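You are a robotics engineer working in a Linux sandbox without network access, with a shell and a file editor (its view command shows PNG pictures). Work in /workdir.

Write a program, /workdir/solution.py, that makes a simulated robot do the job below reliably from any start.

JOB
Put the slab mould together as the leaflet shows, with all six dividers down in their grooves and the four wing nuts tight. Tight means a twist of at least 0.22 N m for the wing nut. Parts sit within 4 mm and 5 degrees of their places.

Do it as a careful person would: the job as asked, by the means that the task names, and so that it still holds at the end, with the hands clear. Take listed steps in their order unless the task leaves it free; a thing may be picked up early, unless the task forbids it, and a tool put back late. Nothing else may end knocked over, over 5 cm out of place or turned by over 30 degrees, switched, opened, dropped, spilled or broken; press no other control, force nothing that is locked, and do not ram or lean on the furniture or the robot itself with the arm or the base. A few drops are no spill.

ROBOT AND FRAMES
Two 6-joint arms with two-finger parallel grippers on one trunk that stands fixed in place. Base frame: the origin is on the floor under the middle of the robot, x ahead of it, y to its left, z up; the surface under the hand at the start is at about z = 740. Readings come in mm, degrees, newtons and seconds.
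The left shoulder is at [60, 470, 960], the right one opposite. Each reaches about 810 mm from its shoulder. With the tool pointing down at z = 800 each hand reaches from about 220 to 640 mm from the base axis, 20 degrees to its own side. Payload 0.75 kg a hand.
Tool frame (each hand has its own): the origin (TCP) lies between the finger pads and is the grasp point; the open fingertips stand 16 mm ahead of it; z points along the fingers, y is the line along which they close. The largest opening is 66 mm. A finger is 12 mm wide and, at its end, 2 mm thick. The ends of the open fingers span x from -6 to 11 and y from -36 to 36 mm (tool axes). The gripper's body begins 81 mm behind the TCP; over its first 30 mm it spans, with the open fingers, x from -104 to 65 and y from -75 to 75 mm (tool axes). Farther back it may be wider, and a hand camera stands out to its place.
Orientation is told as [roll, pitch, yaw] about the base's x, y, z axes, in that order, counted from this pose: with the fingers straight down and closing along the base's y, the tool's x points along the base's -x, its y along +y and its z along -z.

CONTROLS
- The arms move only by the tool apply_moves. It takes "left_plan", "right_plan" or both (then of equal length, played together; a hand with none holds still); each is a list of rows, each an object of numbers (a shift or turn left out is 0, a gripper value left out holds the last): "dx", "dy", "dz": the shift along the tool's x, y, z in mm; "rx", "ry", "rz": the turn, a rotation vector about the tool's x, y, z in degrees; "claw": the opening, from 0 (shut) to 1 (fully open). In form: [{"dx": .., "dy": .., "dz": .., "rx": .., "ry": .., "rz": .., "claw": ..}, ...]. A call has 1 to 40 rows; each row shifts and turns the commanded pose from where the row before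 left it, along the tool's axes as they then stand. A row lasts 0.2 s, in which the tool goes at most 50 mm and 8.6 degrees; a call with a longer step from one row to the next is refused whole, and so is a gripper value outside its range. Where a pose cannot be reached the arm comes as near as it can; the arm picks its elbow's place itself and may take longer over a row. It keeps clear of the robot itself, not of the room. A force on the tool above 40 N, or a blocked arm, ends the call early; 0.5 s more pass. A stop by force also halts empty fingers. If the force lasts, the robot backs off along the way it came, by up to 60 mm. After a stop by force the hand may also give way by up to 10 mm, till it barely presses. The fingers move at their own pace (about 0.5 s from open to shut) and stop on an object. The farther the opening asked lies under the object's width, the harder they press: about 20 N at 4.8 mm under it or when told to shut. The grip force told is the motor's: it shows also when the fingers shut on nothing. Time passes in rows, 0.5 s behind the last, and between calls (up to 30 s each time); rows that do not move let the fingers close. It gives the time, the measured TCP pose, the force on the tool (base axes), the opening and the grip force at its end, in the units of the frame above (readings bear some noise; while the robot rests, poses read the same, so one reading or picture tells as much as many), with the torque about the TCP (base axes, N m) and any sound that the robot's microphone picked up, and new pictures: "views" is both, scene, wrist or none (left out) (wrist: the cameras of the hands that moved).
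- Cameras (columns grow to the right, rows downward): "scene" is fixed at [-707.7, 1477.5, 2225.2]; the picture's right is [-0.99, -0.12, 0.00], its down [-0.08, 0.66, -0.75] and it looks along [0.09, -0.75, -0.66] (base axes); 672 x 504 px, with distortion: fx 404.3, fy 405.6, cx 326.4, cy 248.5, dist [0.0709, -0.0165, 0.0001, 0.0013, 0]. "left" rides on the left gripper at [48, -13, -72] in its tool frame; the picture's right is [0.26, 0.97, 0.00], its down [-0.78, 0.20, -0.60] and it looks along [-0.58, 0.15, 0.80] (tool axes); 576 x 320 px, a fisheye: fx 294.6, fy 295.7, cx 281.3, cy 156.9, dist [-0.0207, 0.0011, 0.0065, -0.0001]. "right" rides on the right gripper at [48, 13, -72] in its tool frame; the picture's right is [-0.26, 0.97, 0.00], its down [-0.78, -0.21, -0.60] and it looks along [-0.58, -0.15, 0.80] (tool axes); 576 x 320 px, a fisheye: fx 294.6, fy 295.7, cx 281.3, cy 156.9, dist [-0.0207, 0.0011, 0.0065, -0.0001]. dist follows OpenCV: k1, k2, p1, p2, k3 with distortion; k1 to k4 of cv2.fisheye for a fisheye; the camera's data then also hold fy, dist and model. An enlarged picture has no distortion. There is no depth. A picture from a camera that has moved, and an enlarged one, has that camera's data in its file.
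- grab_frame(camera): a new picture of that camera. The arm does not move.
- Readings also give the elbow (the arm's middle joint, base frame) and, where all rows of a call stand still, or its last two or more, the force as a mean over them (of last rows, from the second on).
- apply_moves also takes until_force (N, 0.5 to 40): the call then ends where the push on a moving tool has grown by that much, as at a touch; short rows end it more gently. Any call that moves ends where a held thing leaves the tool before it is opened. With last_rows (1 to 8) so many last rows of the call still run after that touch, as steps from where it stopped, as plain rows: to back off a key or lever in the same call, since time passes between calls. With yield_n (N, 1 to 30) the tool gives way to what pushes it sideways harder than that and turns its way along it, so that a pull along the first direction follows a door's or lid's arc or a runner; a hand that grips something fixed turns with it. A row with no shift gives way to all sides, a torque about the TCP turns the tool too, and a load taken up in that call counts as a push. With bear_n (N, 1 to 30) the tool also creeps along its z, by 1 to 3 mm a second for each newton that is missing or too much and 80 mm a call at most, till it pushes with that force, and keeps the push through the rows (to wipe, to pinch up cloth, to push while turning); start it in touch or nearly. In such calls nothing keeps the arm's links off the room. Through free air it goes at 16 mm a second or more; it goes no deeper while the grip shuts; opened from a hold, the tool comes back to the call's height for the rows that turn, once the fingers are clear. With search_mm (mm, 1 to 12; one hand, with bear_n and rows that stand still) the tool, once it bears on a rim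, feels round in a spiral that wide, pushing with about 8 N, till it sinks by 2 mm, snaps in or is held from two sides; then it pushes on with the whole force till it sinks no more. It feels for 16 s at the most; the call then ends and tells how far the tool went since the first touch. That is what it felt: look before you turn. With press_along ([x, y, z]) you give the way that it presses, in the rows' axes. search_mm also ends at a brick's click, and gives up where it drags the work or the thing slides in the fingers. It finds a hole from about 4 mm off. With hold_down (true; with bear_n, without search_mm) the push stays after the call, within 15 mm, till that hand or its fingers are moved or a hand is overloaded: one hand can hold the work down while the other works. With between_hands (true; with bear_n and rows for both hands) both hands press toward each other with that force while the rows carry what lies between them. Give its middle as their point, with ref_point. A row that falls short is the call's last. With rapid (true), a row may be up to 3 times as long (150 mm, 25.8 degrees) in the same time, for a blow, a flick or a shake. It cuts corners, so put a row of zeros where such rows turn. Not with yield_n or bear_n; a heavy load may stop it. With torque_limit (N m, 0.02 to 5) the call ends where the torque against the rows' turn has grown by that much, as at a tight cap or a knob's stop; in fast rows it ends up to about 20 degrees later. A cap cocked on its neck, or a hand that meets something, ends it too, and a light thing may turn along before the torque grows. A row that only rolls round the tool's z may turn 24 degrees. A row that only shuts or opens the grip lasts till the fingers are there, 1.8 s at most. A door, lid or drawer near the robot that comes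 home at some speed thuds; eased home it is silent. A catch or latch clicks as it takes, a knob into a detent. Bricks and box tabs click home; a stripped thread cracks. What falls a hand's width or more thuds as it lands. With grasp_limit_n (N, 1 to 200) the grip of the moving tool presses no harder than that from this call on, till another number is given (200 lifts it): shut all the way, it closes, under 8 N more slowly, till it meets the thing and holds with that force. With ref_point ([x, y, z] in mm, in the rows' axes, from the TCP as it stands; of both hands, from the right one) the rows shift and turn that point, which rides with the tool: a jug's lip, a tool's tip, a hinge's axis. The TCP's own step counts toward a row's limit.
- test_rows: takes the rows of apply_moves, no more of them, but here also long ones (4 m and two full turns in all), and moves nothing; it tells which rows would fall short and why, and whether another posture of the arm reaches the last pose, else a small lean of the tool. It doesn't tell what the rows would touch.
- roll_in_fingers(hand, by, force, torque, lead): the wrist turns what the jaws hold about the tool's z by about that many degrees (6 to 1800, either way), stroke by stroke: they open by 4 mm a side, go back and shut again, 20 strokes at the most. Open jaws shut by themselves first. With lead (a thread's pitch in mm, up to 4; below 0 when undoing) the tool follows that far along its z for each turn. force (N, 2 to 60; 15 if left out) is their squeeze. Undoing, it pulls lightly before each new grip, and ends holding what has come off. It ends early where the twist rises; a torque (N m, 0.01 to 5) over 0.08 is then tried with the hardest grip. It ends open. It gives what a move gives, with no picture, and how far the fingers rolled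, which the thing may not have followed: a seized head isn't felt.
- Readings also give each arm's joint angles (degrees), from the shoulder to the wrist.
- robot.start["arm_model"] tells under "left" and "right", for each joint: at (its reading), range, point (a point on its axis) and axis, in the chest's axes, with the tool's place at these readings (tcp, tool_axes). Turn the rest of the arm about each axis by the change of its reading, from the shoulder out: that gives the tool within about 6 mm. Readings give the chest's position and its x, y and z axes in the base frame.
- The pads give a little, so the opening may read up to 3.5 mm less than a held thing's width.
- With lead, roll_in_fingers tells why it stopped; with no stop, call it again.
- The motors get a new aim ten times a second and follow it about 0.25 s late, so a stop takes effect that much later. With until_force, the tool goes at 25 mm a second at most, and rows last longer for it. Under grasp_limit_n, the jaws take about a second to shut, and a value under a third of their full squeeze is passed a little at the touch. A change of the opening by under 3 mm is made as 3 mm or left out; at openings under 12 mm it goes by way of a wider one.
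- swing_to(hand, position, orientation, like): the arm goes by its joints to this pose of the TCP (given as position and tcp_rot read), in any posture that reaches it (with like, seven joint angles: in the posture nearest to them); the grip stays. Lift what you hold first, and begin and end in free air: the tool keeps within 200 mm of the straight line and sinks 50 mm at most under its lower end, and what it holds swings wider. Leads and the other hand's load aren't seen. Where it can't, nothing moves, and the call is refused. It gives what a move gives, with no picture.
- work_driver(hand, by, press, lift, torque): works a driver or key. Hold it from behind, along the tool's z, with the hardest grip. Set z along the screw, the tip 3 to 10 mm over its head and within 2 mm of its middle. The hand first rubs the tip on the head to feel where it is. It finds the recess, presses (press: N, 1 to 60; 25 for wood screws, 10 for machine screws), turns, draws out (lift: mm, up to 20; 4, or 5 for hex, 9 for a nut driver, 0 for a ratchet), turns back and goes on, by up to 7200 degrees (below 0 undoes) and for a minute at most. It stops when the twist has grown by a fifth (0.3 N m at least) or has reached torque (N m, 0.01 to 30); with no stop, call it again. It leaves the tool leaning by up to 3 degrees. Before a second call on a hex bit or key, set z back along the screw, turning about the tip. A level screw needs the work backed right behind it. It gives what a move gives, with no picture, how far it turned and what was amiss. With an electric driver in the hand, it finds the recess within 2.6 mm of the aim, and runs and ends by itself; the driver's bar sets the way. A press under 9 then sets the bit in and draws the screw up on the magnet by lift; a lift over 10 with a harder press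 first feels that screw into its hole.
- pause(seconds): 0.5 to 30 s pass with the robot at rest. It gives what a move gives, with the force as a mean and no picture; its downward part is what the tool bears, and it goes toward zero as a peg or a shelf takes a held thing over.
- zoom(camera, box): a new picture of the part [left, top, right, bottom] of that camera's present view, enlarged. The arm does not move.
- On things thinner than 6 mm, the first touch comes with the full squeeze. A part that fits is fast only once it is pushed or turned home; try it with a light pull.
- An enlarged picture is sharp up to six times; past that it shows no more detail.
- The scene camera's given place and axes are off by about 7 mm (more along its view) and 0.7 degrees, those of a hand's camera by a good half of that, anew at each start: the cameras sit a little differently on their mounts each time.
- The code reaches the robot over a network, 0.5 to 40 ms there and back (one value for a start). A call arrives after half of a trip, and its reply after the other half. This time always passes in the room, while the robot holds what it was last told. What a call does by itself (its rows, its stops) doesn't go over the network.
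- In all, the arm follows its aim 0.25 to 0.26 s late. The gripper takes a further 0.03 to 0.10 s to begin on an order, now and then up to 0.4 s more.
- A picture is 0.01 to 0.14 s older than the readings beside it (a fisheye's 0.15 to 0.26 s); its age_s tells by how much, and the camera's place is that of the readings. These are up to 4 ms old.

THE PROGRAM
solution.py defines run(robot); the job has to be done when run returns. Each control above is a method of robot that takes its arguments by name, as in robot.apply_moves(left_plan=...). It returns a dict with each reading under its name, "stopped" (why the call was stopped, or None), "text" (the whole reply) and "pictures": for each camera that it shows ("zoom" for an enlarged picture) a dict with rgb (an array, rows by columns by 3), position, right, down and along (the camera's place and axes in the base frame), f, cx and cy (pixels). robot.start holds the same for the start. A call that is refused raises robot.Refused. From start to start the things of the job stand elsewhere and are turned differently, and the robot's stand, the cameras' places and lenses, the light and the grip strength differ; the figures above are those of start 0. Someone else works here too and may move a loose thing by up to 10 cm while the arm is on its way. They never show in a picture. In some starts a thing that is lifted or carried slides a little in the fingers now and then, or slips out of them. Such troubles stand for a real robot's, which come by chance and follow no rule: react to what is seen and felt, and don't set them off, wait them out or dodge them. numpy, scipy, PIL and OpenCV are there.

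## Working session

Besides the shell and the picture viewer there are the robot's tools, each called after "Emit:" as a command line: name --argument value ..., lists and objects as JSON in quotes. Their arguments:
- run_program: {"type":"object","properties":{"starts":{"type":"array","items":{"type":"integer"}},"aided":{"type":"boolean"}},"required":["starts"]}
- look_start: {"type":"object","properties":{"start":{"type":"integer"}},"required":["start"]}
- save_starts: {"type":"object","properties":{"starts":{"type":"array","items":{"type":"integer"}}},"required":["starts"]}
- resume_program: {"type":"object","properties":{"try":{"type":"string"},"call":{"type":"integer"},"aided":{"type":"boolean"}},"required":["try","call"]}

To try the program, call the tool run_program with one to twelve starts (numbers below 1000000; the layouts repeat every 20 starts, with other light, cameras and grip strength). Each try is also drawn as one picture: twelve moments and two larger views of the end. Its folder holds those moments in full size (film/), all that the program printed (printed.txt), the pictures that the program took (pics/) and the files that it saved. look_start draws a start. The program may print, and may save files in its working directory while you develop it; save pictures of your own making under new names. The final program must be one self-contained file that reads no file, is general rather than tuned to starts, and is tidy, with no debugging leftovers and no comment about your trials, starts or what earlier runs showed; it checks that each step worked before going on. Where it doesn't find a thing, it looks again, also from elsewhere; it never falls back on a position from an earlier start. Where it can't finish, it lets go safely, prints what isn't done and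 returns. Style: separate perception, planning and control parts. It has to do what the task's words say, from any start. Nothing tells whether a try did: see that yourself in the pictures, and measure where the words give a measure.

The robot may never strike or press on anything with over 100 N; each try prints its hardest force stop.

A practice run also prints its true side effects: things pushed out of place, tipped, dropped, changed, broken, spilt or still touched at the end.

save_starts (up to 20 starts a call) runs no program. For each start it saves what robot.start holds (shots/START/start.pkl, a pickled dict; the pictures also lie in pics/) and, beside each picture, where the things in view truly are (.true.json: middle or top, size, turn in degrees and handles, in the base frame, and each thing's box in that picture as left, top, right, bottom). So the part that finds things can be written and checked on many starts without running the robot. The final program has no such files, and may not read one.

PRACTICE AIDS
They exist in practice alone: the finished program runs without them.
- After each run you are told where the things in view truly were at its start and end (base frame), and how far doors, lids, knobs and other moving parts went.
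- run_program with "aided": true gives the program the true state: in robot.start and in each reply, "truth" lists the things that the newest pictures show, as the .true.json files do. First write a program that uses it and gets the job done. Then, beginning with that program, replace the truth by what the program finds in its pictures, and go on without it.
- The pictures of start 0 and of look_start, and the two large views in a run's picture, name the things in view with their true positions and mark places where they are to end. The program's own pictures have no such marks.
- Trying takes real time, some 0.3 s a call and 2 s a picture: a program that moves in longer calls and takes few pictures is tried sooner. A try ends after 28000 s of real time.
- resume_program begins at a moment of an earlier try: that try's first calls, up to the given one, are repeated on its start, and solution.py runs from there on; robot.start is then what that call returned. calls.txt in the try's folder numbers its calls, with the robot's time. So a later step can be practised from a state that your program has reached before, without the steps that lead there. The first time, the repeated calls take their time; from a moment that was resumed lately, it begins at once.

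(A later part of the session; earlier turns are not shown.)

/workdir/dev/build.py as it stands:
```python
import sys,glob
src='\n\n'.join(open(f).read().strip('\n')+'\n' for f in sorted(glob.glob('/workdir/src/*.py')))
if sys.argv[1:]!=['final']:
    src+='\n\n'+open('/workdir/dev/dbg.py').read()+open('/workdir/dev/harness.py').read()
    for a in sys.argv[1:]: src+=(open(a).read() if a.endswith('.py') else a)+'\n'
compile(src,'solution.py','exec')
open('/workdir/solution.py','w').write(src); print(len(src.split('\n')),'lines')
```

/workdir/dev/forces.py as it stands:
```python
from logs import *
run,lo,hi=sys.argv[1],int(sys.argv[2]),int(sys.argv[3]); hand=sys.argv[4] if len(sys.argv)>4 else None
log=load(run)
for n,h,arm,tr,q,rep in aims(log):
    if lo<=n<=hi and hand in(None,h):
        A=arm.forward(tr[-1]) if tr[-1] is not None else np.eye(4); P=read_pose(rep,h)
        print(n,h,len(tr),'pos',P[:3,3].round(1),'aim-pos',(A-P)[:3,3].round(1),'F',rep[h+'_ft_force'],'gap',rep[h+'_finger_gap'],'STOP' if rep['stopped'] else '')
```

```bash
cd /workdir; grep -v "   fit" runs/033_start209/trace.txt | grep -v -E "check ends" | cut -c1-150 | head -30; python3 dev/build.py
```

```text
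#654 pass short #4 held [18. -0. 25.] faces [-0.46 -0.02 -0.89] to [-74.   0.  26.] faces [ 0.53 -0.   -0.85] [300. -31. 850.]
#670 clasp left short #4 gap 3.3
#672 pass short #4 held [-74.   0.  26.] faces [ 0.53  0.   -0.85] to [-12.   0.  26.] faces [-0.47  0.   -0.88] [300. -46. 850.]
#685 clasp right short #4 gap 3.3
#697 peck 0 [-0.3 -0.9 57.1 -0.3 -0.2 56.7]
#707 peck 1 [-1.6 -3.2 59.5 -1.6 -3.5 59. ]
#710 sweep
#722 lowered True
#728 released short #4 [ 0.   0.5 -0.   0.   1.2  0. ]
#728 CHECKPOINT  ['short 2'] t 1017.6
#728 == carry short #5 right [-74.   0.  26.] faces [ 0.69 -0.   -0.72] short #5 [ 469.2 -356.1  775. ] yaw 0 pitch -0 roll -0 tilt 0 
#735 clasp right short #5 gap 3.3
#737 pass short #5 held [-75.  -0.  27.] faces [ 0.7  -0.   -0.71] to [ 0.  0. 26.] faces [ 0.  0. -1.] [300.   1. 850.]
#751 clasp left short #5 gap 3.3
#765 peck 0 [ 1.3  1.3 55.4  1.3  0.9 55.3]
#768 sweep
#784 lowered False
#789 peck 1 [-0.1  0.5 56.3 -0.1  0.4 55.8]
#797 lowered True
#803 released short #5 [-0.4  0.9  0.  -0.4  0.3 -0. ]
#803 CHECKPOINT  ['short 3'] t 1136.6
3325 lines
```

Emit:
run_program --starts '[212,213,214,215,216,217,218,219,221,224,226,229]'

```text
start 212: the program ran to its end; ended at 1865 s after 1218 calls; force stops 0; side effects: none; picture: runs/034_start212/film.png
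truly, at the start (base frame, mm): slab mould base middle [489.0, 131.0, 780.0], turned -85.0 degrees; mould side middle [467.0, 490.0, 775.0], turned -4.0 degrees; mould end middle [515.0, 390.0, 775.0], turned -4.0 degrees; long divider middle [480.0, -90.0, 775.0], turned 3.0 degrees; mould side middle [463.0, 440.0, 775.0], turned -4.0 degrees; mould end middle [512.0, 346.0, 775.0], turned -4.0 degrees; long divider middle [482.0, -130.0, 775.0], turned 3.0 degrees; short divider middle [484.0, -170.0, 775.0], turned 3.0 degrees; short divider middle [486.0, -210.0, 775.0], turned 3.0 degrees; short divider middle [488.0, -249.0, 775.0], turned 3.0 degrees; short divider middle [490.0, -289.0, 775.0], turned 3.0 degrees; wing nut middle [392.0, 401.0, 762.0], turned -4.0 degrees; wing nut middle [337.0, 397.0, 758.0], turned 176.0 degrees; wing nut middle [463.0, 524.0, 751.0], turned -3.0 degrees; wing nut middle [312.0, 326.0, 749.0], turned 149.0 degrees; divider holder middle [485.0, -190.0, 752.0], turned -87.0 degrees
truly, at the end (base frame, mm): slab mould base middle [360.0, 100.0, 780.0], turned -90.0 degrees; mould side middle [264.0, 100.0, 783.0], turned -90.0 degrees; mould end middle [359.0, 220.0, 783.0], turned -179.0 degrees; long divider middle [388.0, 101.0, 783.0], turned 90.0 degrees; mould side middle [455.0, 101.0, 783.0], turned 90.0 degrees; mould end middle [359.0, -19.0, 783.0], turned 1.0 degrees; long divider middle [330.0, 100.0, 783.0], turned 90.0 degrees; short divider middle [359.0, 31.0, 783.0], turned -179.0 degrees; short divider middle [359.0, 124.0, 783.0], turned -179.0 degrees; short divider middle [358.0, 170.0, 783.0], turned -179.0 degrees; short divider middle [359.0, 77.0, 783.0], turned -179.0 degrees; wing nut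 middle [456.0, -38.0, 820.0], turned -20.0 degrees; wing nut middle [264.0, 239.0, 820.0], turned -118.0 degrees; wing nut middle [454.0, 240.0, 820.0], turned -85.0 degrees; wing nut middle [266.0, -39.0, 820.0], turned 61.0 degrees; wall holder middle [460.0, 416.0, 752.0], turned -93.0 degrees
#625 standing the nuts up: the left hand met something on its way down
#643 standing the nuts up: the left hand met something on its way down
#658 standing the nuts up: the left hand met something on its way down
#673 standing the nuts up: the left hand met something on its way down
#1218 The mould is together and its nuts are tight.
s/034_start212 calls 1218 pics 389 real 2277 cpu 160 done 19

start 213: the program ran to its end; ended at 1461 s after 950 calls; force stops 0; side effects: none; picture: runs/034_start213/film.png
truly, at the start (base frame, mm): slab mould base middle [506.0, 34.0, 780.0], turned -86.0 degrees; mould side middle [463.0, 418.0, 775.0], turned -7.0 degrees; mould end middle [506.0, 316.0, 775.0], turned -7.0 degrees; long divider middle [439.0, -192.0, 775.0], turned -11.0 degrees; mould side middle [457.0, 368.0, 775.0], turned -7.0 degrees; mould end middle [501.0, 272.0, 775.0], turned -7.0 degrees; long divider middle [431.0, -231.0, 775.0], turned -11.0 degrees; short divider middle [424.0, -271.0, 775.0], turned -11.0 degrees; short divider middle [416.0, -310.0, 775.0], turned -11.0 degrees; short divider middle [409.0, -349.0, 775.0], turned -11.0 degrees; short divider middle [402.0, -389.0, 775.0], turned -11.0 degrees; wing nut middle [384.0, 333.0, 762.0], turned -7.0 degrees; wing nut middle [379.0, 286.0, 762.0], turned -7.0 degrees; wing nut middle [328.0, 340.0, 762.0], turned -7.0 degrees; wing nut middle [280.0, 267.0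, 749.0], turned 54.0 degrees; divider holder middle [420.0, -290.0, 752.0], turned -101.0 degrees
truly, at the end (base frame, mm): slab mould base middle [363.0, 38.0, 780.0], turned -90.0 degrees; mould side middle [459.0, 37.0, 783.0], turned 90.0 degrees; mould end middle [365.0, 156.0, 783.0], turned 180.0 degrees; long divider middle [394.0, 37.0, 783.0], turned -90.0 degrees; mould side middle [269.0, 38.0, 783.0], turned -90.0 degrees; mould end middle [364.0, -82.0, 783.0], turned 0.0 degrees; long divider middle [336.0, 37.0, 783.0], turned -90.0 degrees; short divider middle [364.0, -31.0, 783.0], turned 180.0 degrees; short divider middle [364.0, 14.0, 783.0], turned 180.0 degrees; short divider middle [364.0, 59.0, 783.0], turned 180.0 degrees; short divider middle [365.0, 105.0, 783.0], turned 180.0 degrees; wing nut middle [458.0, -102.0, 820.0], turned -10.0 degrees; wing nut middle [269.0, 177.0, 820.0], turned 71.0 degrees; wing nut middle [459.0, 176.0, 820.0], turned 73.0 degrees; wing nut middle [268.0, -101.0, 820.0], turned -174.0 degrees; wall holder middle [459.0, 349.0, 752.0], turned -97.0 degrees
#950 The mould is together and its nuts are tight.
s/034_start213 calls 950 pics 315 real 1959 cpu 108 done 19

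start 214: the program ran to its end; ended at 1602 s after 1013 calls; force stops 0; side effects: none; picture: runs/034_start214/film.png
truly, at the start (base frame, mm): slab mould base middle [476.0, 55.0, 780.0], turned -87.0 degrees; mould side middle [440.0, 453.0, 775.0], turned -4.0 degrees; mould end middle [489.0, 353.0, 775.0], turned -4.0 degrees; long divider middle [455.0, -145.0, 775.0], turned 0.0 degrees; mould side middle [437.0, 403.0, 775.0], turned -4.0 degrees; mould end middle [486.0, 309.0, 775.0], turned -4.0 degrees; long divider middle [455.0, -185.0, 775.0], turned 0.0 degrees; short divider middle [455.0, -225.0, 775.0], turned 0.0 degrees; short divider middle [455.0, -265.0, 775.0], turned 0.0 degrees; short divider middle [455.0, -305.0, 775.0], turned 0.0 degrees; short divider middle [455.0, -345.0, 775.0], turned 0.0 degrees; wing nut middle [366.0, 363.0, 762.0], turned -4.0 degrees; wing nut middle [363.0, 316.0, 762.0], turned -4.0 degrees; wing nut middle [460.0, 256.0, 748.0], turned 9.0 degrees; wing nut middle [314.0, 308.0, 758.0], turned -60.0 degrees; wall holder middle [436.0, 383.0, 752.0], turned -94.0 degrees
truly, at the end (base frame, mm): slab mould base middle [357.0, 58.0, 780.0], turned -89.0 degrees; mould side middle [262.0, 56.0, 783.0], turned -89.0 degrees; mould end middle [356.0, 177.0, 783.0], turned -179.0 degrees; long divider middle [329.0, 58.0, 783.0], turned -89.0 degrees; mould side middle [453.0, 59.0, 783.0], turned 91.0 degrees; mould end middle [360.0, -62.0, 783.0], turned 1.0 degrees; long divider middle [387.0, 58.0, 783.0], turned -89.0 degrees; short divider middle [360.0, -11.0, 783.0], turned -179.0 degrees; short divider middle [358.0, 35.0, 783.0], turned 1.0 degrees; short divider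 middle [358.0, 81.0, 783.0], turned -179.0 degrees; short divider middle [357.0, 127.0, 783.0], turned -179.0 degrees; wing nut middle [260.0, 195.0, 820.0], turned 78.0 degrees; wing nut middle [454.0, -80.0, 820.0], turned -65.0 degrees; wing nut middle [450.0, 198.0, 820.0], turned -101.0 degrees; wing nut middle [264.0, -83.0, 820.0], turned -170.0 degrees; wall holder middle [436.0, 383.0, 752.0], turned -94.0 degrees
#163 end -: the base is not where it was
#1013 The mould is together and its nuts are tight.
s/034_start214 calls 1013 pics 329 real 2081 cpu 114 done 19

start 215: the program ran to its end; ended at 1469 s after 923 calls; force stops 0; side effects: none; picture: runs/034_start215/film.png
truly, at the start (base frame, mm): slab mould base middle [524.0, 61.0, 780.0], turned 91.0 degrees; mould side middle [516.0, 464.0, 775.0], turned -7.0 degrees; mould end middle [559.0, 362.0, 775.0], turned -7.0 degrees; long divider middle [488.0, -148.0, 775.0], turned -6.0 degrees; mould side middle [510.0, 414.0, 775.0], turned -7.0 degrees; mould end middle [553.0, 318.0, 775.0], turned -7.0 degrees; long divider middle [484.0, -188.0, 775.0], turned -6.0 degrees; short divider middle [480.0, -228.0, 775.0], turned -6.0 degrees; short divider middle [476.0, -267.0, 775.0], turned -6.0 degrees; short divider middle [472.0, -307.0, 775.0], turned -6.0 degrees; short divider middle [468.0, -347.0, 775.0], turned -6.0 degrees; wing nut middle [437.0, 379.0, 762.0], turned -7.0 degrees; wing nut middle [431.0, 332.0, 762.0], turned -7.0 degrees; wing nut middle [380.0, 386.0, 762.0], turned -7.0 degrees; wing nut middle [375.0, 339.0, 762.0], turned -7.0 degrees; divider holder middle [478.0, -248.0, 752.0], turned -96.0 degrees
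truly, at the end (base frame, mm): slab mould base middle [422.0, 56.0, 780.0], turned 85.0 degrees; mould side middle [517.0, 47.0, 783.0], turned 85.0 degrees; mould end middle [434.0, 174.0, 783.0], turned 175.0 degrees; long divider middle [452.0, 53.0, 783.0], turned 84.0 degrees; mould side middle [327.0, 65.0, 783.0], turned -95.0 degrees; mould end middle [411.0, -63.0, 783.0], turned -5.0 degrees; long divider middle [394.0, 59.0, 783.0], turned -96.0 degrees; short divider middle [416.0, -13.0, 783.0], turned 175.0 degrees; short divider middle [421.0, 33.0, 783.0], turned -5.0 degrees; short divider middle [425.0, 78.0, 783.0], turned 175.0 degrees; short divider middle [430.0, 124.0, 783.0], turned 175.0 degrees; wing nut middle [529.0, 186.0, 820.0], turned 88.0 degrees; wing nut middle [503.0, -91.0, 820.0], turned -16.0 degrees; wing nut middle [340.0, 203.0, 820.0], turned 80.0 degrees; wing nut middle [314.0, -73.0, 820.0], turned 7.0 degrees; wall holder middle [507.0, 395.0, 752.0], turned -97.0 degrees
#594 wing nut 2: the nut #1 is not where it was
#923 The mould is together and its nuts are tight.
s/034_start215 calls 923 pics 301 real 1925 cpu 106 done 19

start 216: the program ran to its end; ended at 1610 s after 1059 calls; force stops 0; side effects: none; picture: runs/034_start216/film.png
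truly, at the start (base frame, mm): slab mould base middle [473.0, 64.0, 780.0], turned 88.0 degrees; mould side middle [449.0, 466.0, 775.0], turned 3.0 degrees; mould end middle [509.0, 373.0, 775.0], turned 3.0 degrees; long divider middle [424.0, -153.0, 775.0], turned 7.0 degrees; mould side middle [452.0, 416.0, 775.0], turned 3.0 degrees; mould end middle [512.0, 329.0, 775.0], turned 3.0 degrees; long divider middle [429.0, -193.0, 775.0], turned 7.0 degrees; short divider middle [433.0, -232.0, 775.0], turned 7.0 degrees; short divider middle [438.0, -272.0, 775.0], turned 7.0 degrees; short divider middle [443.0, -312.0, 775.0], turned 7.0 degrees; short divider middle [447.0, -351.0, 775.0], turned 7.0 degrees; wing nut middle [386.0, 368.0, 762.0], turned 3.0 degrees; wing nut middle [358.0, 303.0, 758.0], turned -56.0 degrees; wing nut middle [329.0, 365.0, 762.0], turned 3.0 degrees; wing nut middle [301.0, 319.0, 758.0], turned -92.0 degrees; divider holder middle [436.0, -252.0, 752.0], turned -83.0 degrees
truly, at the end (base frame, mm): slab mould base middle [370.0, 61.0, 780.0], turned 91.0 degrees; mould side middle [466.0, 62.0, 783.0], turned 91.0 degrees; mould end middle [369.0, 180.0, 783.0], turned -179.0 degrees; long divider middle [400.0, 61.0, 783.0], turned -89.0 degrees; mould side middle [275.0, 59.0, 783.0], turned -89.0 degrees; mould end middle [372.0, -59.0, 783.0], turned 1.0 degrees; long divider middle [342.0, 60.0, 783.0], turned -89.0 degrees; short divider middle [371.0, -9.0, 783.0], turned -179.0 degrees; short divider middle [371.0, 37.0, 783.0], turned 1.0 degrees; short divider middle [371.0, 83.0, 783.0], turned -179.0 degrees; short divider middle [370.0, 129.0, 783.0], turned 1.0 degrees; wing nut middle [462.0, 202.0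, 820.0], turned 95.0 degrees; wing nut middle [468.0, -76.0, 820.0], turned 161.0 degrees; wing nut middle [272.0, 198.0, 820.0], turned 74.0 degrees; wing nut middle [278.0, -80.0, 820.0], turned -178.0 degrees; wall holder middle [453.0, 396.0, 752.0], turned -87.0 degrees
#731 wing nut 2: the nut #1 is not where it was
#1059 The mould is together and its nuts are tight.
s/034_start216 calls 1059 pics 351 real 2110 cpu 129 done 19

start 217: the program ran to its end; ended at 1469 s after 933 calls; force stops 0; side effects: none; picture: runs/034_start217/film.png
truly, at the start (base frame, mm): slab mould base middle [483.0, 61.0, 780.0], turned -96.0 degrees; mould side middle [451.0, 464.0, 775.0], turned 4.0 degrees; mould end middle [513.0, 372.0, 775.0], turned 4.0 degrees; long divider middle [455.0, -145.0, 775.0], turned 0.0 degrees; mould side middle [455.0, 414.0, 775.0], turned 4.0 degrees; mould end middle [516.0, 328.0, 775.0], turned 4.0 degrees; long divider middle [455.0, -185.0, 775.0], turned 0.0 degrees; short divider middle [455.0, -225.0, 775.0], turned 0.0 degrees; short divider middle [455.0, -265.0, 775.0], turned 0.0 degrees; short divider middle [455.0, -305.0, 775.0], turned 0.0 degrees; short divider middle [455.0, -345.0, 775.0], turned 0.0 degrees; wing nut middle [390.0, 365.0, 762.0], turned 4.0 degrees; wing nut middle [393.0, 319.0, 762.0], turned 4.0 degrees; wing nut middle [333.0, 362.0, 762.0], turned 4.0 degrees; wing nut middle [312.0, 303.0, 758.0], turned 51.0 degrees; divider holder middle [455.0, -245.0, 752.0], turned -90.0 degrees
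truly, at the end (base frame, mm): slab mould base middle [368.0, 62.0, 780.0], turned -90.0 degrees; mould side middle [464.0, 61.0, 783.0], turned 90.0 degrees; mould end middle [371.0, 181.0, 783.0], turned 179.0 degrees; long divider middle [340.0, 62.0, 783.0], turned -91.0 degrees; mould side middle [273.0, 63.0, 783.0], turned -90.0 degrees; mould end middle [367.0, -58.0, 783.0], turned -1.0 degrees; long divider middle [398.0, 61.0, 783.0], turned -91.0 degrees; short divider middle [367.0, -7.0, 783.0], turned 179.0 degrees; short divider middle [369.0, 39.0, 783.0], turned 0.0 degrees; short divider middle [369.0, 85.0, 783.0], turned -1.0 degrees; short divider middle [370.0, 130.0, 783.0], turned 0.0 degrees; wing nut middle [409.0, 346.0, 758.0], turned 56.0 degrees; wing nut middle [395.0, 319.0, 762.0], turned 3.0 degrees; wing nut middle [463.0, -78.0, 820.0], turned -73.0 degrees; wing nut middle [274.0, 201.0, 820.0], turned 77.0 degrees; wall holder middle [458.0, 395.0, 752.0], turned -86.0 degrees
#232 long 0: the long #1 has slipped out of the hand
#484 standing the nuts up: the nut #2 is not where it was
#548 wing nut 1: the left hand met something on its way down
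#557 wing nut 1: the left hand met something on its way down
#562 wing nut 1: the nut #1 is not where it was
#817 wing nut 3: the left hand met something on its way down
#827 wing nut 3: the left hand met something on its way down
#837 wing nut 3: the left hand met something on its way down
#845 wing nut 3: the left hand met something on its way down
#854 wing nut 3: the left hand met something on its way down
#863 wing nut 3: the left hand met something on its way down
#875 wing nut 4: the left hand met something on its way down
#885 wing nut 4: the left hand met something on its way down
#896 wing nut 4: the left hand met something on its way down
#904 wing nut 4: the left hand met something on its way down
#915 wing nut 4: the left hand met something on its way down
#924 wing nut 4: the left hand met something on its way down
#933 Not done: wing nut 3, wing nut 4
s/034_start217 calls 933 pics 317 real 1720 cpu 121 done 17

start 218: the program ran to its end; ended at 1492 s after 923 calls; force stops 0; side effects: none; picture: runs/034_start218/film.png
truly, at the start (base frame, mm): slab mould base middle [552.0, 31.0, 780.0], turned -94.0 degrees; mould side middle [482.0, 407.0, 775.0], turned 10.0 degrees; mould end middle [553.0, 323.0, 775.0], turned 10.0 degrees; long divider middle [519.0, -187.0, 775.0], turned 2.0 degrees; mould side middle [491.0, 358.0, 775.0], turned 10.0 degrees; mould end middle [561.0, 280.0, 775.0], turned 10.0 degrees; long divider middle [521.0, -227.0, 775.0], turned 2.0 degrees; short divider middle [522.0, -267.0, 775.0], turned 2.0 degrees; short divider middle [523.0, -307.0, 775.0], turned 2.0 degrees; short divider middle [525.0, -347.0, 775.0], turned 2.0 degrees; short divider middle [526.0, -387.0, 775.0],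 turned 2.0 degrees; wing nut middle [432.0, 303.0, 762.0], turned 10.0 degrees; wing nut middle [440.0, 256.0, 762.0], turned 10.0 degrees; wing nut middle [376.0, 292.0, 762.0], turned 10.0 degrees; wing nut middle [365.0, 228.0, 758.0], turned -125.0 degrees; divider holder middle [523.0, -287.0, 752.0], turned -88.0 degrees
truly, at the end (base frame, mm): slab mould base middle [405.0, 18.0, 780.0], turned -89.0 degrees; mould side middle [500.0, 19.0, 783.0], turned 91.0 degrees; mould end middle [404.0, 137.0, 783.0], turned -179.0 degrees; long divider middle [435.0, 19.0, 783.0], turned 91.0 degrees; mould side middle [309.0, 17.0, 783.0], turned -89.0 degrees; mould end middle [407.0, -101.0, 783.0], turned 1.0 degrees; long divider middle [377.0, 18.0, 783.0], turned -89.0 degrees; short divider middle [406.0, -51.0, 783.0], turned -179.0 degrees; short divider middle [406.0, -5.0, 783.0], turned -179.0 degrees; short divider middle [405.0, 41.0, 783.0], turned 1.0 degrees; short divider middle [405.0, 87.0, 783.0], turned -179.0 degrees; wing nut middle [497.0, 159.0, 820.0], turned 90.0 degrees; wing nut middle [502.0, -119.0, 820.0], turned -20.0 degrees; wing nut middle [312.0, -123.0, 820.0], turned 1.0 degrees; wing nut middle [307.0, 155.0, 820.0], turned -105.0 degrees; wall holder middle [495.0, 338.0, 752.0], turned -80.0 degrees
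#619 wing nut 2: the nut #1 is not where it was
#923 The mould is together and its nuts are tight.
s/034_start218 calls 923 pics 297 real 1923 cpu 106 done 19

start 219: the program ran to its end; ended at 1432 s after 917 calls; force stops 0; side effects: none; picture: runs/034_start219/film.png
truly, at the start (base frame, mm): slab mould base middle [494.0, 18.0, 780.0], turned -97.0 degrees; mould side middle [448.0, 421.0, 775.0], turned 0.0 degrees; mould end middle [502.0, 324.0, 775.0], turned 0.0 degrees; long divider middle [486.0, -204.0, 775.0], turned -2.0 degrees; mould side middle [448.0, 371.0, 775.0], turned 0.0 degrees; mould end middle [502.0, 280.0, 775.0], turned 0.0 degrees; long divider middle [484.0, -244.0, 775.0], turned -2.0 degrees; short divider middle [482.0, -284.0, 775.0], turned -2.0 degrees; short divider middle [480.0, -324.0, 775.0], turned -2.0 degrees; short divider middle [479.0, -364.0, 775.0], turned -2.0 degrees; short divider middle [477.0, -404.0, 775.0], turned -2.0 degrees; wing nut middle [379.0, 327.0, 762.0], turned 0.0 degrees; wing nut middle [379.0, 280.0, 762.0], turned 0.0 degrees; wing nut middle [322.0, 327.0, 762.0], turned 0.0 degrees; wing nut middle [322.0, 280.0, 762.0], turned 0.0 degrees; divider holder middle [481.0, -304.0, 752.0], turned -92.0 degrees
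truly, at the end (base frame, mm): slab mould base middle [372.0, 34.0, 780.0], turned -91.0 degrees; mould side middle [468.0, 33.0, 783.0], turned 89.0 degrees; mould end middle [375.0, 153.0, 783.0], turned 179.0 degrees; long divider middle [403.0, 34.0, 783.0], turned -91.0 degrees; mould side middle [277.0, 35.0, 783.0], turned -91.0 degrees; mould end middle [371.0, -85.0, 783.0], turned -1.0 degrees; long divider middle [344.0, 35.0, 783.0], turned -91.0 degrees; short divider middle [372.0, -35.0, 783.0], turned 179.0 degrees; short divider middle [373.0, 12.0, 783.0], turned 179.0 degrees; short divider middle [373.0, 57.0, 783.0], turned -1.0 degrees; short divider middle [375.0, 103.0, 783.0], turned 179.0 degrees; wing nut middle [279.0, 174.0, 820.0], turned 63.0 degrees; wing nut middle [465.0, -106.0, 820.0], turned -43.0 degrees; wing nut middle [469.0, 172.0, 820.0], turned 87.0 degrees; wing nut middle [275.0, -104.0, 820.0], turned 4.0 degrees; wall holder middle [447.0, 351.0, 752.0], turned -90.0 degrees
#917 The mould is together and its nuts are tight.
s/034_start219 calls 917 pics 285 real 1856 cpu 99 done 19

start 221: the program ran to its end; ended at 2086 s after 1414 calls; force stops 1, the hardest at 40 N; side effects: sm nut3 on the floor; picture: runs/034_start221/film.png
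truly, at the start (base frame, mm): slab mould base middle [544.0, 28.0, 780.0], turned 9.0 degrees; mould side middle [556.0, 453.0, 775.0], turned 1.0 degrees; mould end middle [613.0, 359.0, 775.0], turned 1.0 degrees; long divider middle [526.0, -152.0, 775.0], turned 4.0 degrees; mould side middle [557.0, 403.0, 775.0], turned 1.0 degrees; mould end middle [614.0, 315.0, 775.0], turned 1.0 degrees; long divider middle [528.0, -192.0, 775.0], turned 4.0 degrees; short divider middle [531.0, -232.0, 775.0], turned 4.0 degrees; short divider middle [534.0, -272.0, 775.0], turned 4.0 degrees; short divider middle [537.0, -312.0, 775.0], turned 4.0 degrees; short divider middle [540.0, -352.0, 775.0], turned 4.0 degrees; wing nut middle [490.0, 358.0, 762.0], turned 1.0 degrees; wing nut middle [491.0, 311.0, 762.0], turned 1.0 degrees; wing nut middle [433.0, 356.0, 762.0], turned 1.0 degrees; wing nut middle [422.0, 277.0, 750.0], turned -118.0 degrees; divider holder middle [533.0, -252.0, 752.0], turned -86.0 degrees
truly, at the end (base frame, mm): slab mould base middle [423.0, 39.0, 780.0], turned 93.0 degrees; mould side middle [518.0, 45.0, 783.0], turned 93.0 degrees; mould end middle [417.0, 158.0, 783.0], turned -176.0 degrees; long divider middle [453.0, 41.0, 783.0], turned 93.0 degrees; mould side middle [328.0, 34.0, 783.0], turned -87.0 degrees; mould end middle [430.0, -80.0, 783.0], turned 4.0 degrees; long divider middle [395.0, 38.0, 783.0], turned 93.0 degrees; short divider middle [428.0, -30.0, 783.0], turned -176.0 degrees; short divider middle [425.0, 16.0, 783.0], turned 4.0 degrees; short divider middle [422.0, 63.0, 783.0], turned -176.0 degrees; short divider middle [420.0, 108.0, 783.0], turned -176.0 degrees; wing nut middle [319.0, 172.0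, 820.0], turned 79.0 degrees; wing nut middle [526.0, -94.0, 820.0], turned 13.0 degrees; wing nut middle [336.0, -105.0, 820.0], turned -180.0 degrees; wing nut middle [388.0, -568.0, 8.0], turned 94.0 degrees; wall holder middle [557.0, 383.0, 752.0], turned -89.0 degrees
#59 gathering the nuts: the left hand did not get hold of the nut #2
#1249 wing nut 4: no further nut can be found and reached
#1280 wing nut 4: no further nut can be found and reached
#1309 wing nut 4: no further nut can be found and reached
#1342 wing nut 4: no further nut can be found and reached
#1373 wing nut 4: no further nut can be found and reached
#1406 wing nut 4: no further nut can be found and reached
#1414 Not done: wing nut 4
s/034_start221 calls 1414 pics 734 real 2689 cpu 494 done 18

start 224: the program ran to its end; ended at 1792 s after 1065 calls; force stops 0; side effects: none; picture: runs/034_start224/film.png
truly, at the start (base frame, mm): slab mould base middle [543.0, 158.0, 780.0], turned -89.0 degrees; mould side middle [518.0, 555.0, 775.0], turned -11.0 degrees; mould end middle [553.0, 450.0, 775.0], turned -11.0 degrees; long divider middle [513.0, -52.0, 775.0], turned -1.0 degrees; mould side middle [508.0, 506.0, 775.0], turned -11.0 degrees; mould end middle [545.0, 407.0, 775.0], turned -11.0 degrees; long divider middle [512.0, -92.0, 775.0], turned -1.0 degrees; short divider middle [511.0, -132.0, 775.0], turned -1.0 degrees; short divider middle [510.0, -172.0, 775.0], turned -1.0 degrees; short divider middle [509.0, -212.0, 775.0], turned -1.0 degrees; short divider middle [508.0, -252.0, 775.0], turned -1.0 degrees; wing nut middle [516.0, 380.0, 751.0], turned 174.0 degrees; wing nut middle [424.0, 430.0, 762.0], turned -11.0 degrees; wing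 nut middle [416.0, 478.0, 758.0], turned 139.0 degrees; wing nut middle [360.0, 466.0, 758.0], turned -122.0 degrees; divider holder middle [510.0, -152.0, 752.0], turned -91.0 degrees
truly, at the end (base frame, mm): slab mould base middle [363.0, 221.0, 780.0], turned -90.0 degrees; mould side middle [269.0, 221.0, 783.0], turned -91.0 degrees; mould end middle [366.0, 339.0, 783.0], turned 180.0 degrees; long divider middle [393.0, 220.0, 783.0], turned 89.0 degrees; mould side middle [458.0, 219.0, 783.0], turned 89.0 degrees; mould end middle [362.0, 101.0, 783.0], turned 0.0 degrees; long divider middle [336.0, 220.0, 783.0], turned 89.0 degrees; short divider middle [363.0, 150.0, 783.0], turned 180.0 degrees; short divider middle [364.0, 196.0, 783.0], turned 180.0 degrees; short divider middle [365.0, 242.0, 783.0], turned 180.0 degrees; short divider middle [366.0, 289.0, 783.0], turned 180.0 degrees; wing nut middle [267.0, 82.0, 820.0], turned 68.0 degrees; wing nut middle [457.0, 81.0, 820.0], turned 70.0 degrees; wing nut middle [459.0, 359.0, 820.0], turned -68.0 degrees; wing nut middle [269.0, 360.0, 820.0], turned 96.0 degrees; wall holder middle [504.0, 486.0, 752.0], turned -101.0 degrees
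#586 standing the nuts up: the nut #3 has slipped out of the hand
#862 wing nut 3: the nut #2 is not where it was
#1065 The mould is together and its nuts are tight.
s/034_start224 calls 1065 pics 350 real 2247 cpu 134 done 19

start 226: the program ran to its end; ended at 1520 s after 930 calls; force stops 0; side effects: none; picture: runs/034_start226/film.png
truly, at the start (base frame, mm): slab mould base middle [433.0, 139.0, 780.0], turned -88.0 degrees; mould side middle [413.0, 504.0, 775.0], turned -1.0 degrees; mould end middle [466.0, 407.0, 775.0], turned -1.0 degrees; long divider middle [452.0, -97.0, 775.0], turned -11.0 degrees; mould side middle [412.0, 454.0, 775.0], turned -1.0 degrees; mould end middle [465.0, 363.0, 775.0], turned -1.0 degrees; long divider middle [444.0, -136.0, 775.0], turned -11.0 degrees; short divider middle [437.0, -176.0, 775.0], turned -11.0 degrees; short divider middle [429.0, -215.0, 775.0], turned -11.0 degrees; short divider middle [422.0, -254.0, 775.0], turned -11.0 degrees; short divider middle [414.0, -293.0, 775.0], turned -11.0 degrees; wing nut middle [343.0, 412.0, 762.0], turned -1.0 degrees; wing nut middle [342.0, 365.0, 762.0], turned -1.0 degrees; wing nut middle [286.0, 413.0, 762.0], turned -1.0 degrees; wing nut middle [280.0, 345.0, 758.0], turned 170.0 degrees; divider holder middle [433.0, -195.0, 752.0], turned -101.0 degrees
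truly, at the end (base frame, mm): slab mould base middle [409.0, 117.0, 780.0], turned -109.0 degrees; mould side middle [499.0, 85.0, 783.0], turned 71.0 degrees; mould end middle [448.0, 229.0, 783.0], turned 161.0 degrees; long divider middle [437.0, 107.0, 783.0], turned 71.0 degrees; mould side middle [319.0, 147.0, 783.0], turned -109.0 degrees; mould end middle [371.0, 3.0, 783.0], turned -19.0 degrees; long divider middle [382.0, 125.0, 783.0], turned 71.0 degrees; short divider middle [387.0, 50.0, 783.0], turned 161.0 degrees; short divider middle [402.0, 94.0, 783.0], turned -19.0 degrees; short divider middle [417.0, 137.0, 783.0], turned -19.0 degrees; short divider middle [432.0, 181.0, 783.0], turned -19.0 degrees; wing nut middle [273.0, 17.0, 820.0], turned 61.0 degrees; wing nut middle [365.0, 279.0, 820.0], turned 97.0 degrees; wing nut middle [544.0, 217.0, 820.0], turned 99.0 degrees; wing nut middle [453.0, -46.0, 820.0], turned 171.0 degrees; wall holder middle [411.0, 434.0, 752.0], turned -91.0 degrees
#930 The mould is together and its nuts are tight.
s/034_start226 calls 930 pics 301 real 1995 cpu 111 done 19

start 229: the program ran to its end; ended at 1450 s after 942 calls; force stops 0; side effects: none; picture: runs/034_start229/film.png
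truly, at the start (base frame, mm): slab mould base middle [473.0, 72.0, 780.0], turned -83.0 degrees; mould side middle [429.0, 466.0, 775.0], turned 0.0 degrees; mould end middle [484.0, 370.0, 775.0], turned 0.0 degrees; long divider middle [472.0, -152.0, 775.0], turned 0.0 degrees; mould side middle [429.0, 416.0, 775.0], turned 0.0 degrees; mould end middle [484.0, 326.0, 775.0], turned 0.0 degrees; long divider middle [472.0, -192.0, 775.0], turned 0.0 degrees; short divider middle [472.0, -232.0, 775.0], turned 0.0 degrees; short divider middle [472.0, -272.0, 775.0], turned 0.0 degrees; short divider middle [472.0, -312.0, 775.0], turned 0.0 degrees; short divider middle [473.0, -352.0, 775.0], turned 0.0 degrees; wing nut middle [361.0, 372.0, 762.0], turned 0.0 degrees; wing nut middle [361.0, 325.0, 762.0], turned 0.0 degrees; wing nut middle [304.0, 372.0, 762.0], turned 0.0 degrees; wing nut middle [304.0, 325.0, 762.0], turned 0.0 degrees; divider holder middle [472.0, -252.0, 752.0], turned -90.0 degrees
truly, at the end (base frame, mm): slab mould base middle [368.0, 47.0, 780.0], turned -90.0 degrees; mould side middle [273.0, 47.0, 783.0], turned -91.0 degrees; mould end middle [370.0, 166.0, 783.0], turned 180.0 degrees; long divider middle [340.0, 47.0, 783.0], turned -91.0 degrees; mould side middle [464.0, 46.0, 783.0], turned 90.0 degrees; mould end middle [367.0, -73.0, 783.0], turned 0.0 degrees; long divider middle [398.0, 46.0, 783.0], turned -91.0 degrees; short divider middle [368.0, -22.0, 783.0], turned 180.0 degrees; short divider middle [368.0, 24.0, 783.0], turned 180.0 degrees; short divider middle [368.0, 69.0, 783.0], turned 180.0 degrees; short divider middle [370.0, 115.0, 783.0], turned 180.0 degrees; wing nut middle [274.0, 187.0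, 820.0], turned 69.0 degrees; wing nut middle [462.0, -92.0, 820.0], turned -14.0 degrees; wing nut middle [464.0, 186.0, 820.0], turned 70.0 degrees; wing nut middle [272.0, -91.0, 820.0], turned 5.0 degrees; wall holder middle [429.0, 396.0, 752.0], turned -90.0 degrees
#942 The mould is together and its nuts are tight.
s/034_start229 calls 942 pics 296 real 1898 cpu 101 done 19
```

```bash
cd /workdir; grep -v "   fit" runs/034_start217/trace.txt | awk -F'[# ]' '$2>=470 && $2<=575 || $2>=800 && $2<=850' | cut -c1-150 | grep -v -E "CHECKP|review" | head -70; cd dev; python3 forces.py 034_start217 806 828 left | cut -c1-130
```

```text
#474 check ends [ 1.4  0.1  0.5  1.4 -0.5  1. ] lag [ 1.9 -0.7  3.6] pad [-0.2 -0.2 24.4] lean -8.0 gap 3.4  -0.8
#474 lowered True
#480 released short #5 [ 1.   0.1  0.   1.   0.  -0. ]
#483 sight False nut #2 [307.8 304.3 757.9] tilt 88 yaw 51 roll -3  in tool [-59.8   6.9 116.5] gap 66.0
#484 spot [308. 304. 758.] None
#484 PRINT standing the nuts up: the nut #2 is not where it was
#487 spot [258. 296. 758.] nut #2 [255.2 296.4 752.5] tilt 89 yaw -78 roll -18 
#490 sight True nut #2 [254.9 296.6 750.3] tilt 90 yaw -78 roll -16  in tool [-61.6  10.7 114.9] gap 66.0
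#493 sight True nut #2 [254.7 296.7 749.6] tilt 90 yaw -78 roll -16  in tool [-58.4  12.5 102.8] gap 66.0
#493 == take left nut #2 wing askew 90 lean 0
#496 sight True nut #2 [254.6 296.3 749.9] tilt 90 yaw -78 roll -16  in tool [-12.4   1.6  61.3] gap 38.1
#499 sight True nut #2 [254.5 296.4 749.3] tilt 90 yaw -78 roll -16  in tool [-11.5   1.4  15.7] gap 38.1
#504 sight True nut #2 [254.4 292.2 780.6] tilt 88 yaw -86 roll -15  in tool [-13.1   0.5  15.1] gap 19.0
#504 set down [376. 432. 758.] tilt 90 lean 16
#507 sight True nut #2 [382.7 427.1 784.1] tilt 91 yaw 53 roll 1  in tool [-13.2   0.5  15.3] gap 19.0
#512 spot [387. 425. 759.] nut #2 [385.9 423.2 758.4] tilt 90 yaw 52 roll 15 
#512 right_nut True nut #2
#515 sight True nut #2 [386.4 423.7 760.9] tilt 90 yaw 51 roll 16  in tool [-60.9   8.7 109.8] gap 66.0
#518 sight True nut #2 [386.3 422.7 758.5] tilt 90 yaw 51 roll 15  in tool [-62.1  12.  105.5] gap 66.0
#518 == take left nut #2 tips askew 50 lean 40
#521 sight True nut #2 [386.6 422.6 759.5] tilt 90 yaw 52 roll 16  in tool [-22.5   0.7  41.9] gap 54.1
#525 stayed 1.1 [3.8, -0.2, 2.5]
#526 sight True nut #2 [386.6 422.7 759.4] tilt 90 yaw 52 roll 16  in tool [ 5.2 -0.7 12.8] gap 54.1
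#529 sight True nut #2 [385.5 420.9 781.9] tilt 90 yaw -129 roll -16  in tool [ 5.4  0.3 13.1] gap 38.8
#529 set down [381. 429. 751.] tilt 6 lean 44
#532 sight True nut #2 [382.1 430.  795.3] tilt 7 yaw 146 roll -3  in tool [ 5.3  0.3 13.1] gap 38.8
#538 spot [381. 428. 763.] nut #2 [382.5 429.1 761.9] tilt 0 yaw 144 roll 0 
#538 right_nut True nut #2
#538 == take left nut #0 hub askew 0 lean 1
#541 sight True nut #0 [389.3 319.8 761.8] tilt 1 yaw 3 roll -1  in tool [-5.6  2.5 51.2] gap 37.7
#547 stayed 8.2 [3.1, -2.8, 1.3]
#548 PRINT wing nut 1: the left hand met something on its way down
#549 == take left nut #0 hub askew 0 lean 1
#552 sight True nut #0 [388.8 319.2 762. ] tilt 1 yaw 3 roll -1  in tool [-1.5 -0.9 52.2] gap 37.7
#556 stayed 8.8 [-5.9, 2.4, 6.1]
#557 PRINT wing nut 1: the left hand met something on its way down
#558 == take left nut #1 hub askew 0 lean 1
#561 sight False nut #1 [386.  367.  761.7] tilt 1 yaw 5 roll -1  in tool [-0.7 -0.5 55.4] gap 37.7
#562 spot [386. 367. 762.] None
#562 PRINT wing nut 1: the nut #1 is not where it was
#563 == take left nut #3 hub askew 0 lean 0
#566 sight True nut #3 [328.8 363.5 762.1] tilt 0 yaw 4 roll -0  in tool [-0.4  2.2 52.4] gap 37.7
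#571 sight True nut #3 [328.7 363.6 762.1] tilt 0 yaw 4 roll -0  in tool [1.9 0.2 6.2] gap 37.7
#574 sight True nut #3 [329.1 362.7 791.2] tilt 2 yaw 4 roll -2  in tool [1.3 0.3 6.6] gap 16.0
#574 set down [270.  -5. 808.] tilt 0 lean 1
#803 tighten True 0.53 -82 gap 16.3 [ 0.5  1.3 20.1]
#807 sight h 0.7 turn -84 off [ 4.6 -2.1 57.5] nut #2 [269.8 199.4 820.6] tilt 0 yaw -103 roll 0 
#807 down [-0.1  0.1  0.7] nut #2 [269.8 199.4 820.6] tilt 0 yaw -103 roll 0 
#807 == take left nut #0 hub askew 0 lean 1
#810 sight True nut #0 [389.3 319.3 762.2] tilt 1 yaw 3 roll -1  in tool [-4.6 -3.2 52.1] gap 38.1
#816 stayed 7.7 [1.4, -1.4, 2.2]
#817 PRINT wing nut 3: the left hand met something on its way down
#818 == take left nut #0 hub askew 0 lean 1
#821 sight True nut #0 [389.  318.8 762.2] tilt 1 yaw 3 roll -1  in tool [-1.6 -2.1 52. ] gap 38.1
#826 stayed 7.7 [-0.2, 0.6, 3.9]
#827 PRINT wing nut 3: the left hand met something on its way down
#828 == take left nut #0 hub askew 0 lean 1
#831 sight True nut #0 [389.3 319.1 762.2] tilt 1 yaw 3 roll -1  in tool [ 0.3  0.7 53.8] gap 38.1
#836 stayed 6.7 [1.3, -3.9, 4.1]
#837 PRINT wing nut 3: the left hand met something on its way down
#838 == take left nut #0 hub askew 0 lean 1
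#841 sight True nut #0 [389.1 318.7 762.1] tilt 1 yaw 3 roll -1  in tool [-0.9 -1.4 53. ] gap 38.1
#844 stayed 7.6 [-1.4, 0.3, 7.4]
#845 PRINT wing nut 3: the left hand met something on its way down
#846 == take left nut #0 hub askew 0 lean 1
#849 sight True nut #0 [389.4 319.  762.1] tilt 1 yaw 3 roll -1  in tool [-1.9  0.5 52.4] gap 38.1
808 left 25 pos [391.  321.4 813.4] aim-pos [ 1.8  2.3 -3.2] F [0.0, -0.8, 1.7] gap 38.1 
811 left 3 pos [393.8 317.1 792.9] aim-pos [ 6.8 -2.1 -0.7] F [-3.5, 2.2, 1.1] gap 38.1 
812 left 5 pos [396.7 317.1 774.2] aim-pos [ 1.5  2.3 -9.9] F [-3.8, 2.5, 20.5] gap 38.8 
813 left 2 pos [396.7 317.2 774.3] aim-pos [ 7.3 -0.7 -2.3] F [-7.8, 2.2, 8.3] gap 38.4 
814 left 2 pos [396.6 317.1 774.6] aim-pos [7.7 0.5 1.4] F [-2.8, 0.2, 3.7] gap 38.4 
815 left 2 pos [396.7 317.3 774.7] aim-pos [4.8 1.3 1.6] F [0.4, -0.8, -0.1] gap 37.7 
816 left 2 pos [394.5 317.2 774.5] aim-pos [3.  3.  1.4] F [1.4, -1.4, 2.2] gap 38.1 
817 left 5 pos [393.5 319.2 789.9] aim-pos [ 9.9 -0.3  8.1] F [-0.7, 0.7, -3.4] gap 38.1 
818 left 11 pos [393.4 321.3 866.1] aim-pos [ 8.3 -1.1  8.5] F [-0.2, 0.3, -3.1] gap 38.1 
819 left 31 pos [394.3 315.8 813.6] aim-pos [-0.6 -0.5 -2.4] F [1.0, 0.2, 1.0] gap 38.1 
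822 left 3 pos [390.1 316.9 792.8] aim-pos [ 1.8  1.7 -2. ] F [-1.0, 0.5, 2.0] gap 38.1 
823 left 2 pos [392.  317.8 793.3] aim-pos [ 8.6 -0.1  3.2] F [-3.5, 1.8, -1.6] gap 38.1 
824 left 5 pos [394.  316.6 774.9] aim-pos [ 0.2  0.9 -9. ] F [-5.4, 1.8, 18.7] gap 38.4 
825 left 2 pos [393.9 316.5 775.2] aim-pos [ 1.8 -1.2 -1.5] F [-1.9, 1.4, 7.3] gap 38.4 
826 left 2 pos [393.8 316.5 775.2] aim-pos [ 0.8 -1.3 -1. ] F [-0.2, 0.6, 3.9] gap 38.4 
827 left 5 pos [390.8 317.3 788.4] aim-pos [ 8.1 -3.   7.3] F [0.0, 0.3, -3.6] gap 38.1 
828 left 12 pos [389.5 317.4 865.5] aim-pos [ 7.6 -2.   8.6] F [0.2, 0.0, -3.6] gap 38.1 
```

```bash
cd /workdir; grep -v "   fit" runs/034_start221/trace.txt | awk -F'[# ]' '$2<=85' | cut -c1-170 | head -40; grep -n "!!" runs/034_start221/trace.txt | grep -v torque | cut -c1-220; cd dev; python3 forces.py 034_start221 50 60 left | cut -c1-130
```

```text
#7 found wall holder [553. 390.] 2
#9 found divider holder [ 536. -277.] 0
#27 found base [542.  35.] 10
#39 front 337.5 back 727.4857413355026 ('base', array([536.7,  24.9])) ('wall holder', array([552.3, 381.7])) ('divider holder', array([ 525.6, -254. ]))
#39 CHECKPOINT  ['survey'] t 77.4
#42 spot [486. 308. 758.] nut #0 [485.5 308.7 762. ] tilt 0 yaw 1 roll -0 
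#43 spot [486. 356. 758.] nut #1 [484.6 356.  762. ] tilt 0 yaw 1 roll -0 
#44 spot [420. 274. 758.] nut #2 [416.4 275.8 750.5] tilt 79 yaw -118 roll -22 
#45 spot [428. 356. 758.] nut #3 [427.3 354.9 762. ] tilt 0 yaw 1 roll -0 
#48 sight True nut #2 [416.3 276.2 751.2] tilt 79 yaw -118 roll -22  in tool [-69.   20.4 112.5] gap 65.9
#51 sight True nut #2 [415.7 276.4 750.3] tilt 79 yaw -118 roll -21  in tool [-64.6  21.9 115.7] gap 65.9
#51 == take left nut #2 wing askew 90 lean 19
#54 sight True nut #2 [415.8 276.1 750.8] tilt 80 yaw -118 roll -22  in tool [-25.1   3.9  59.1] gap 38.1
#57 sight True nut #2 [415.7 276.  750.9] tilt 80 yaw -118 roll -22  in tool [-12.5   1.7  13.7] gap 38.1
#59 !! apply_moves: ['heard: thud, thud, thud']
#59 PRINT gathering the nuts: the left hand did not get hold of the nut #2
#59 CHECKPOINT trouble ['survey'] t 109.1
#63 spot [420. 126. 758.] None
#64 spot [490. 144. 758.] None
#65 spot [574. 156. 758.] None
#66 spot [540. 284. 758.] None
#69 spot [328. 186. 758.] None
#70 spot [328. 212. 758.] None
#71 spot [436. 136. 758.] None
#72 spot [390. 126. 758.] None
#73 spot [544. 284. 758.] None
#76 spot [548. 152. 758.] None
#77 spot [576. 158. 758.] None
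#78 spot [662. 282. 758.] None
#81 spot [552. 156. 758.] None
#82 spot [484. 140. 758.] None
#85 spot [604. 160. 758.] None
42:#59 !! apply_moves: ['heard: thud, thud, thud']
71:#104 !! apply_moves: ['stopped in row 6 (left hand): the held thing left the tool; the commanded pose is now the measured one']
72:#106 !! apply_moves: ['stopped in row 1 (left hand): the force on the tool passed its limit at 40 N (the readings are from after the stop); the commanded pose is now the measured one']
52 left 26 pos [432.3 274.9 816. ] aim-pos [2.8 1.  3.2] F [0.8, -0.7, 2.5] gap 38.1 
55 left 3 pos [431.  275.8 795.4] aim-pos [2.1 1.  3.6] F [1.3, -0.3, 1.4] gap 38.1 
56 left 5 pos [425.7 278.6 769.7] aim-pos [ 1.  -3.1  4.1] F [0.9, 0.5, 2.1] gap 38.1 
58 left 2 pos [425.9 278.4 770.8] aim-pos [ 4.8 -6.6  5.9] F [-3.9, 3.3, 0.9] gap 38.1 
59 left 4 pos [425.9 278.1 770.6] aim-pos [ 4.8 -6.3  6.1] F [-2.9, 3.4, 0.8] gap 0.0 
60 left 12 pos [424.8 278.  850.3] aim-pos [ 5.6 -6.2 17.5] F [-0.6, 0.3, -3.0] gap 0.0 
```

```bash
cd /workdir; ls; wc -l src/*; ls runs | tail -30
```

```text
dev
pics
runs
shots
solution.py
src
src_bak1
src_bak2
src_bak3
src_bak4
src_bak5
start0
   126 src/a_common.py
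   238 src/b_shapes.py
    97 src/c_arm.py
   177 src/d_belief.py
   224 src/e_vision.py
   128 src/f_find.py
   125 src/g_nuts.py
   122 src/h_plates.py
   162 src/k_plan.py
   254 src/l_grips.py
   117 src/l_haul.py
   148 src/l_nuts.py
   170 src/m_drive.py
   178 src/n_hands.py
    45 src/p_haul.py
   240 src/q_plates.py
   256 src/r_nuts.py
   330 src/z_job.py
  3137 total
030_start138
030_start139
030_start143
030_start146
031_start137
032_start200
032_start201
032_start202
032_start203
032_start204
032_start205
032_start206
032_start207
032_start208
032_start209
032_start210
032_start211
033_start209
034_start212
034_start213
034_start214
034_start215
034_start216
034_start217
034_start218
034_start219
034_start221
034_start224
034_start226
034_start229
```

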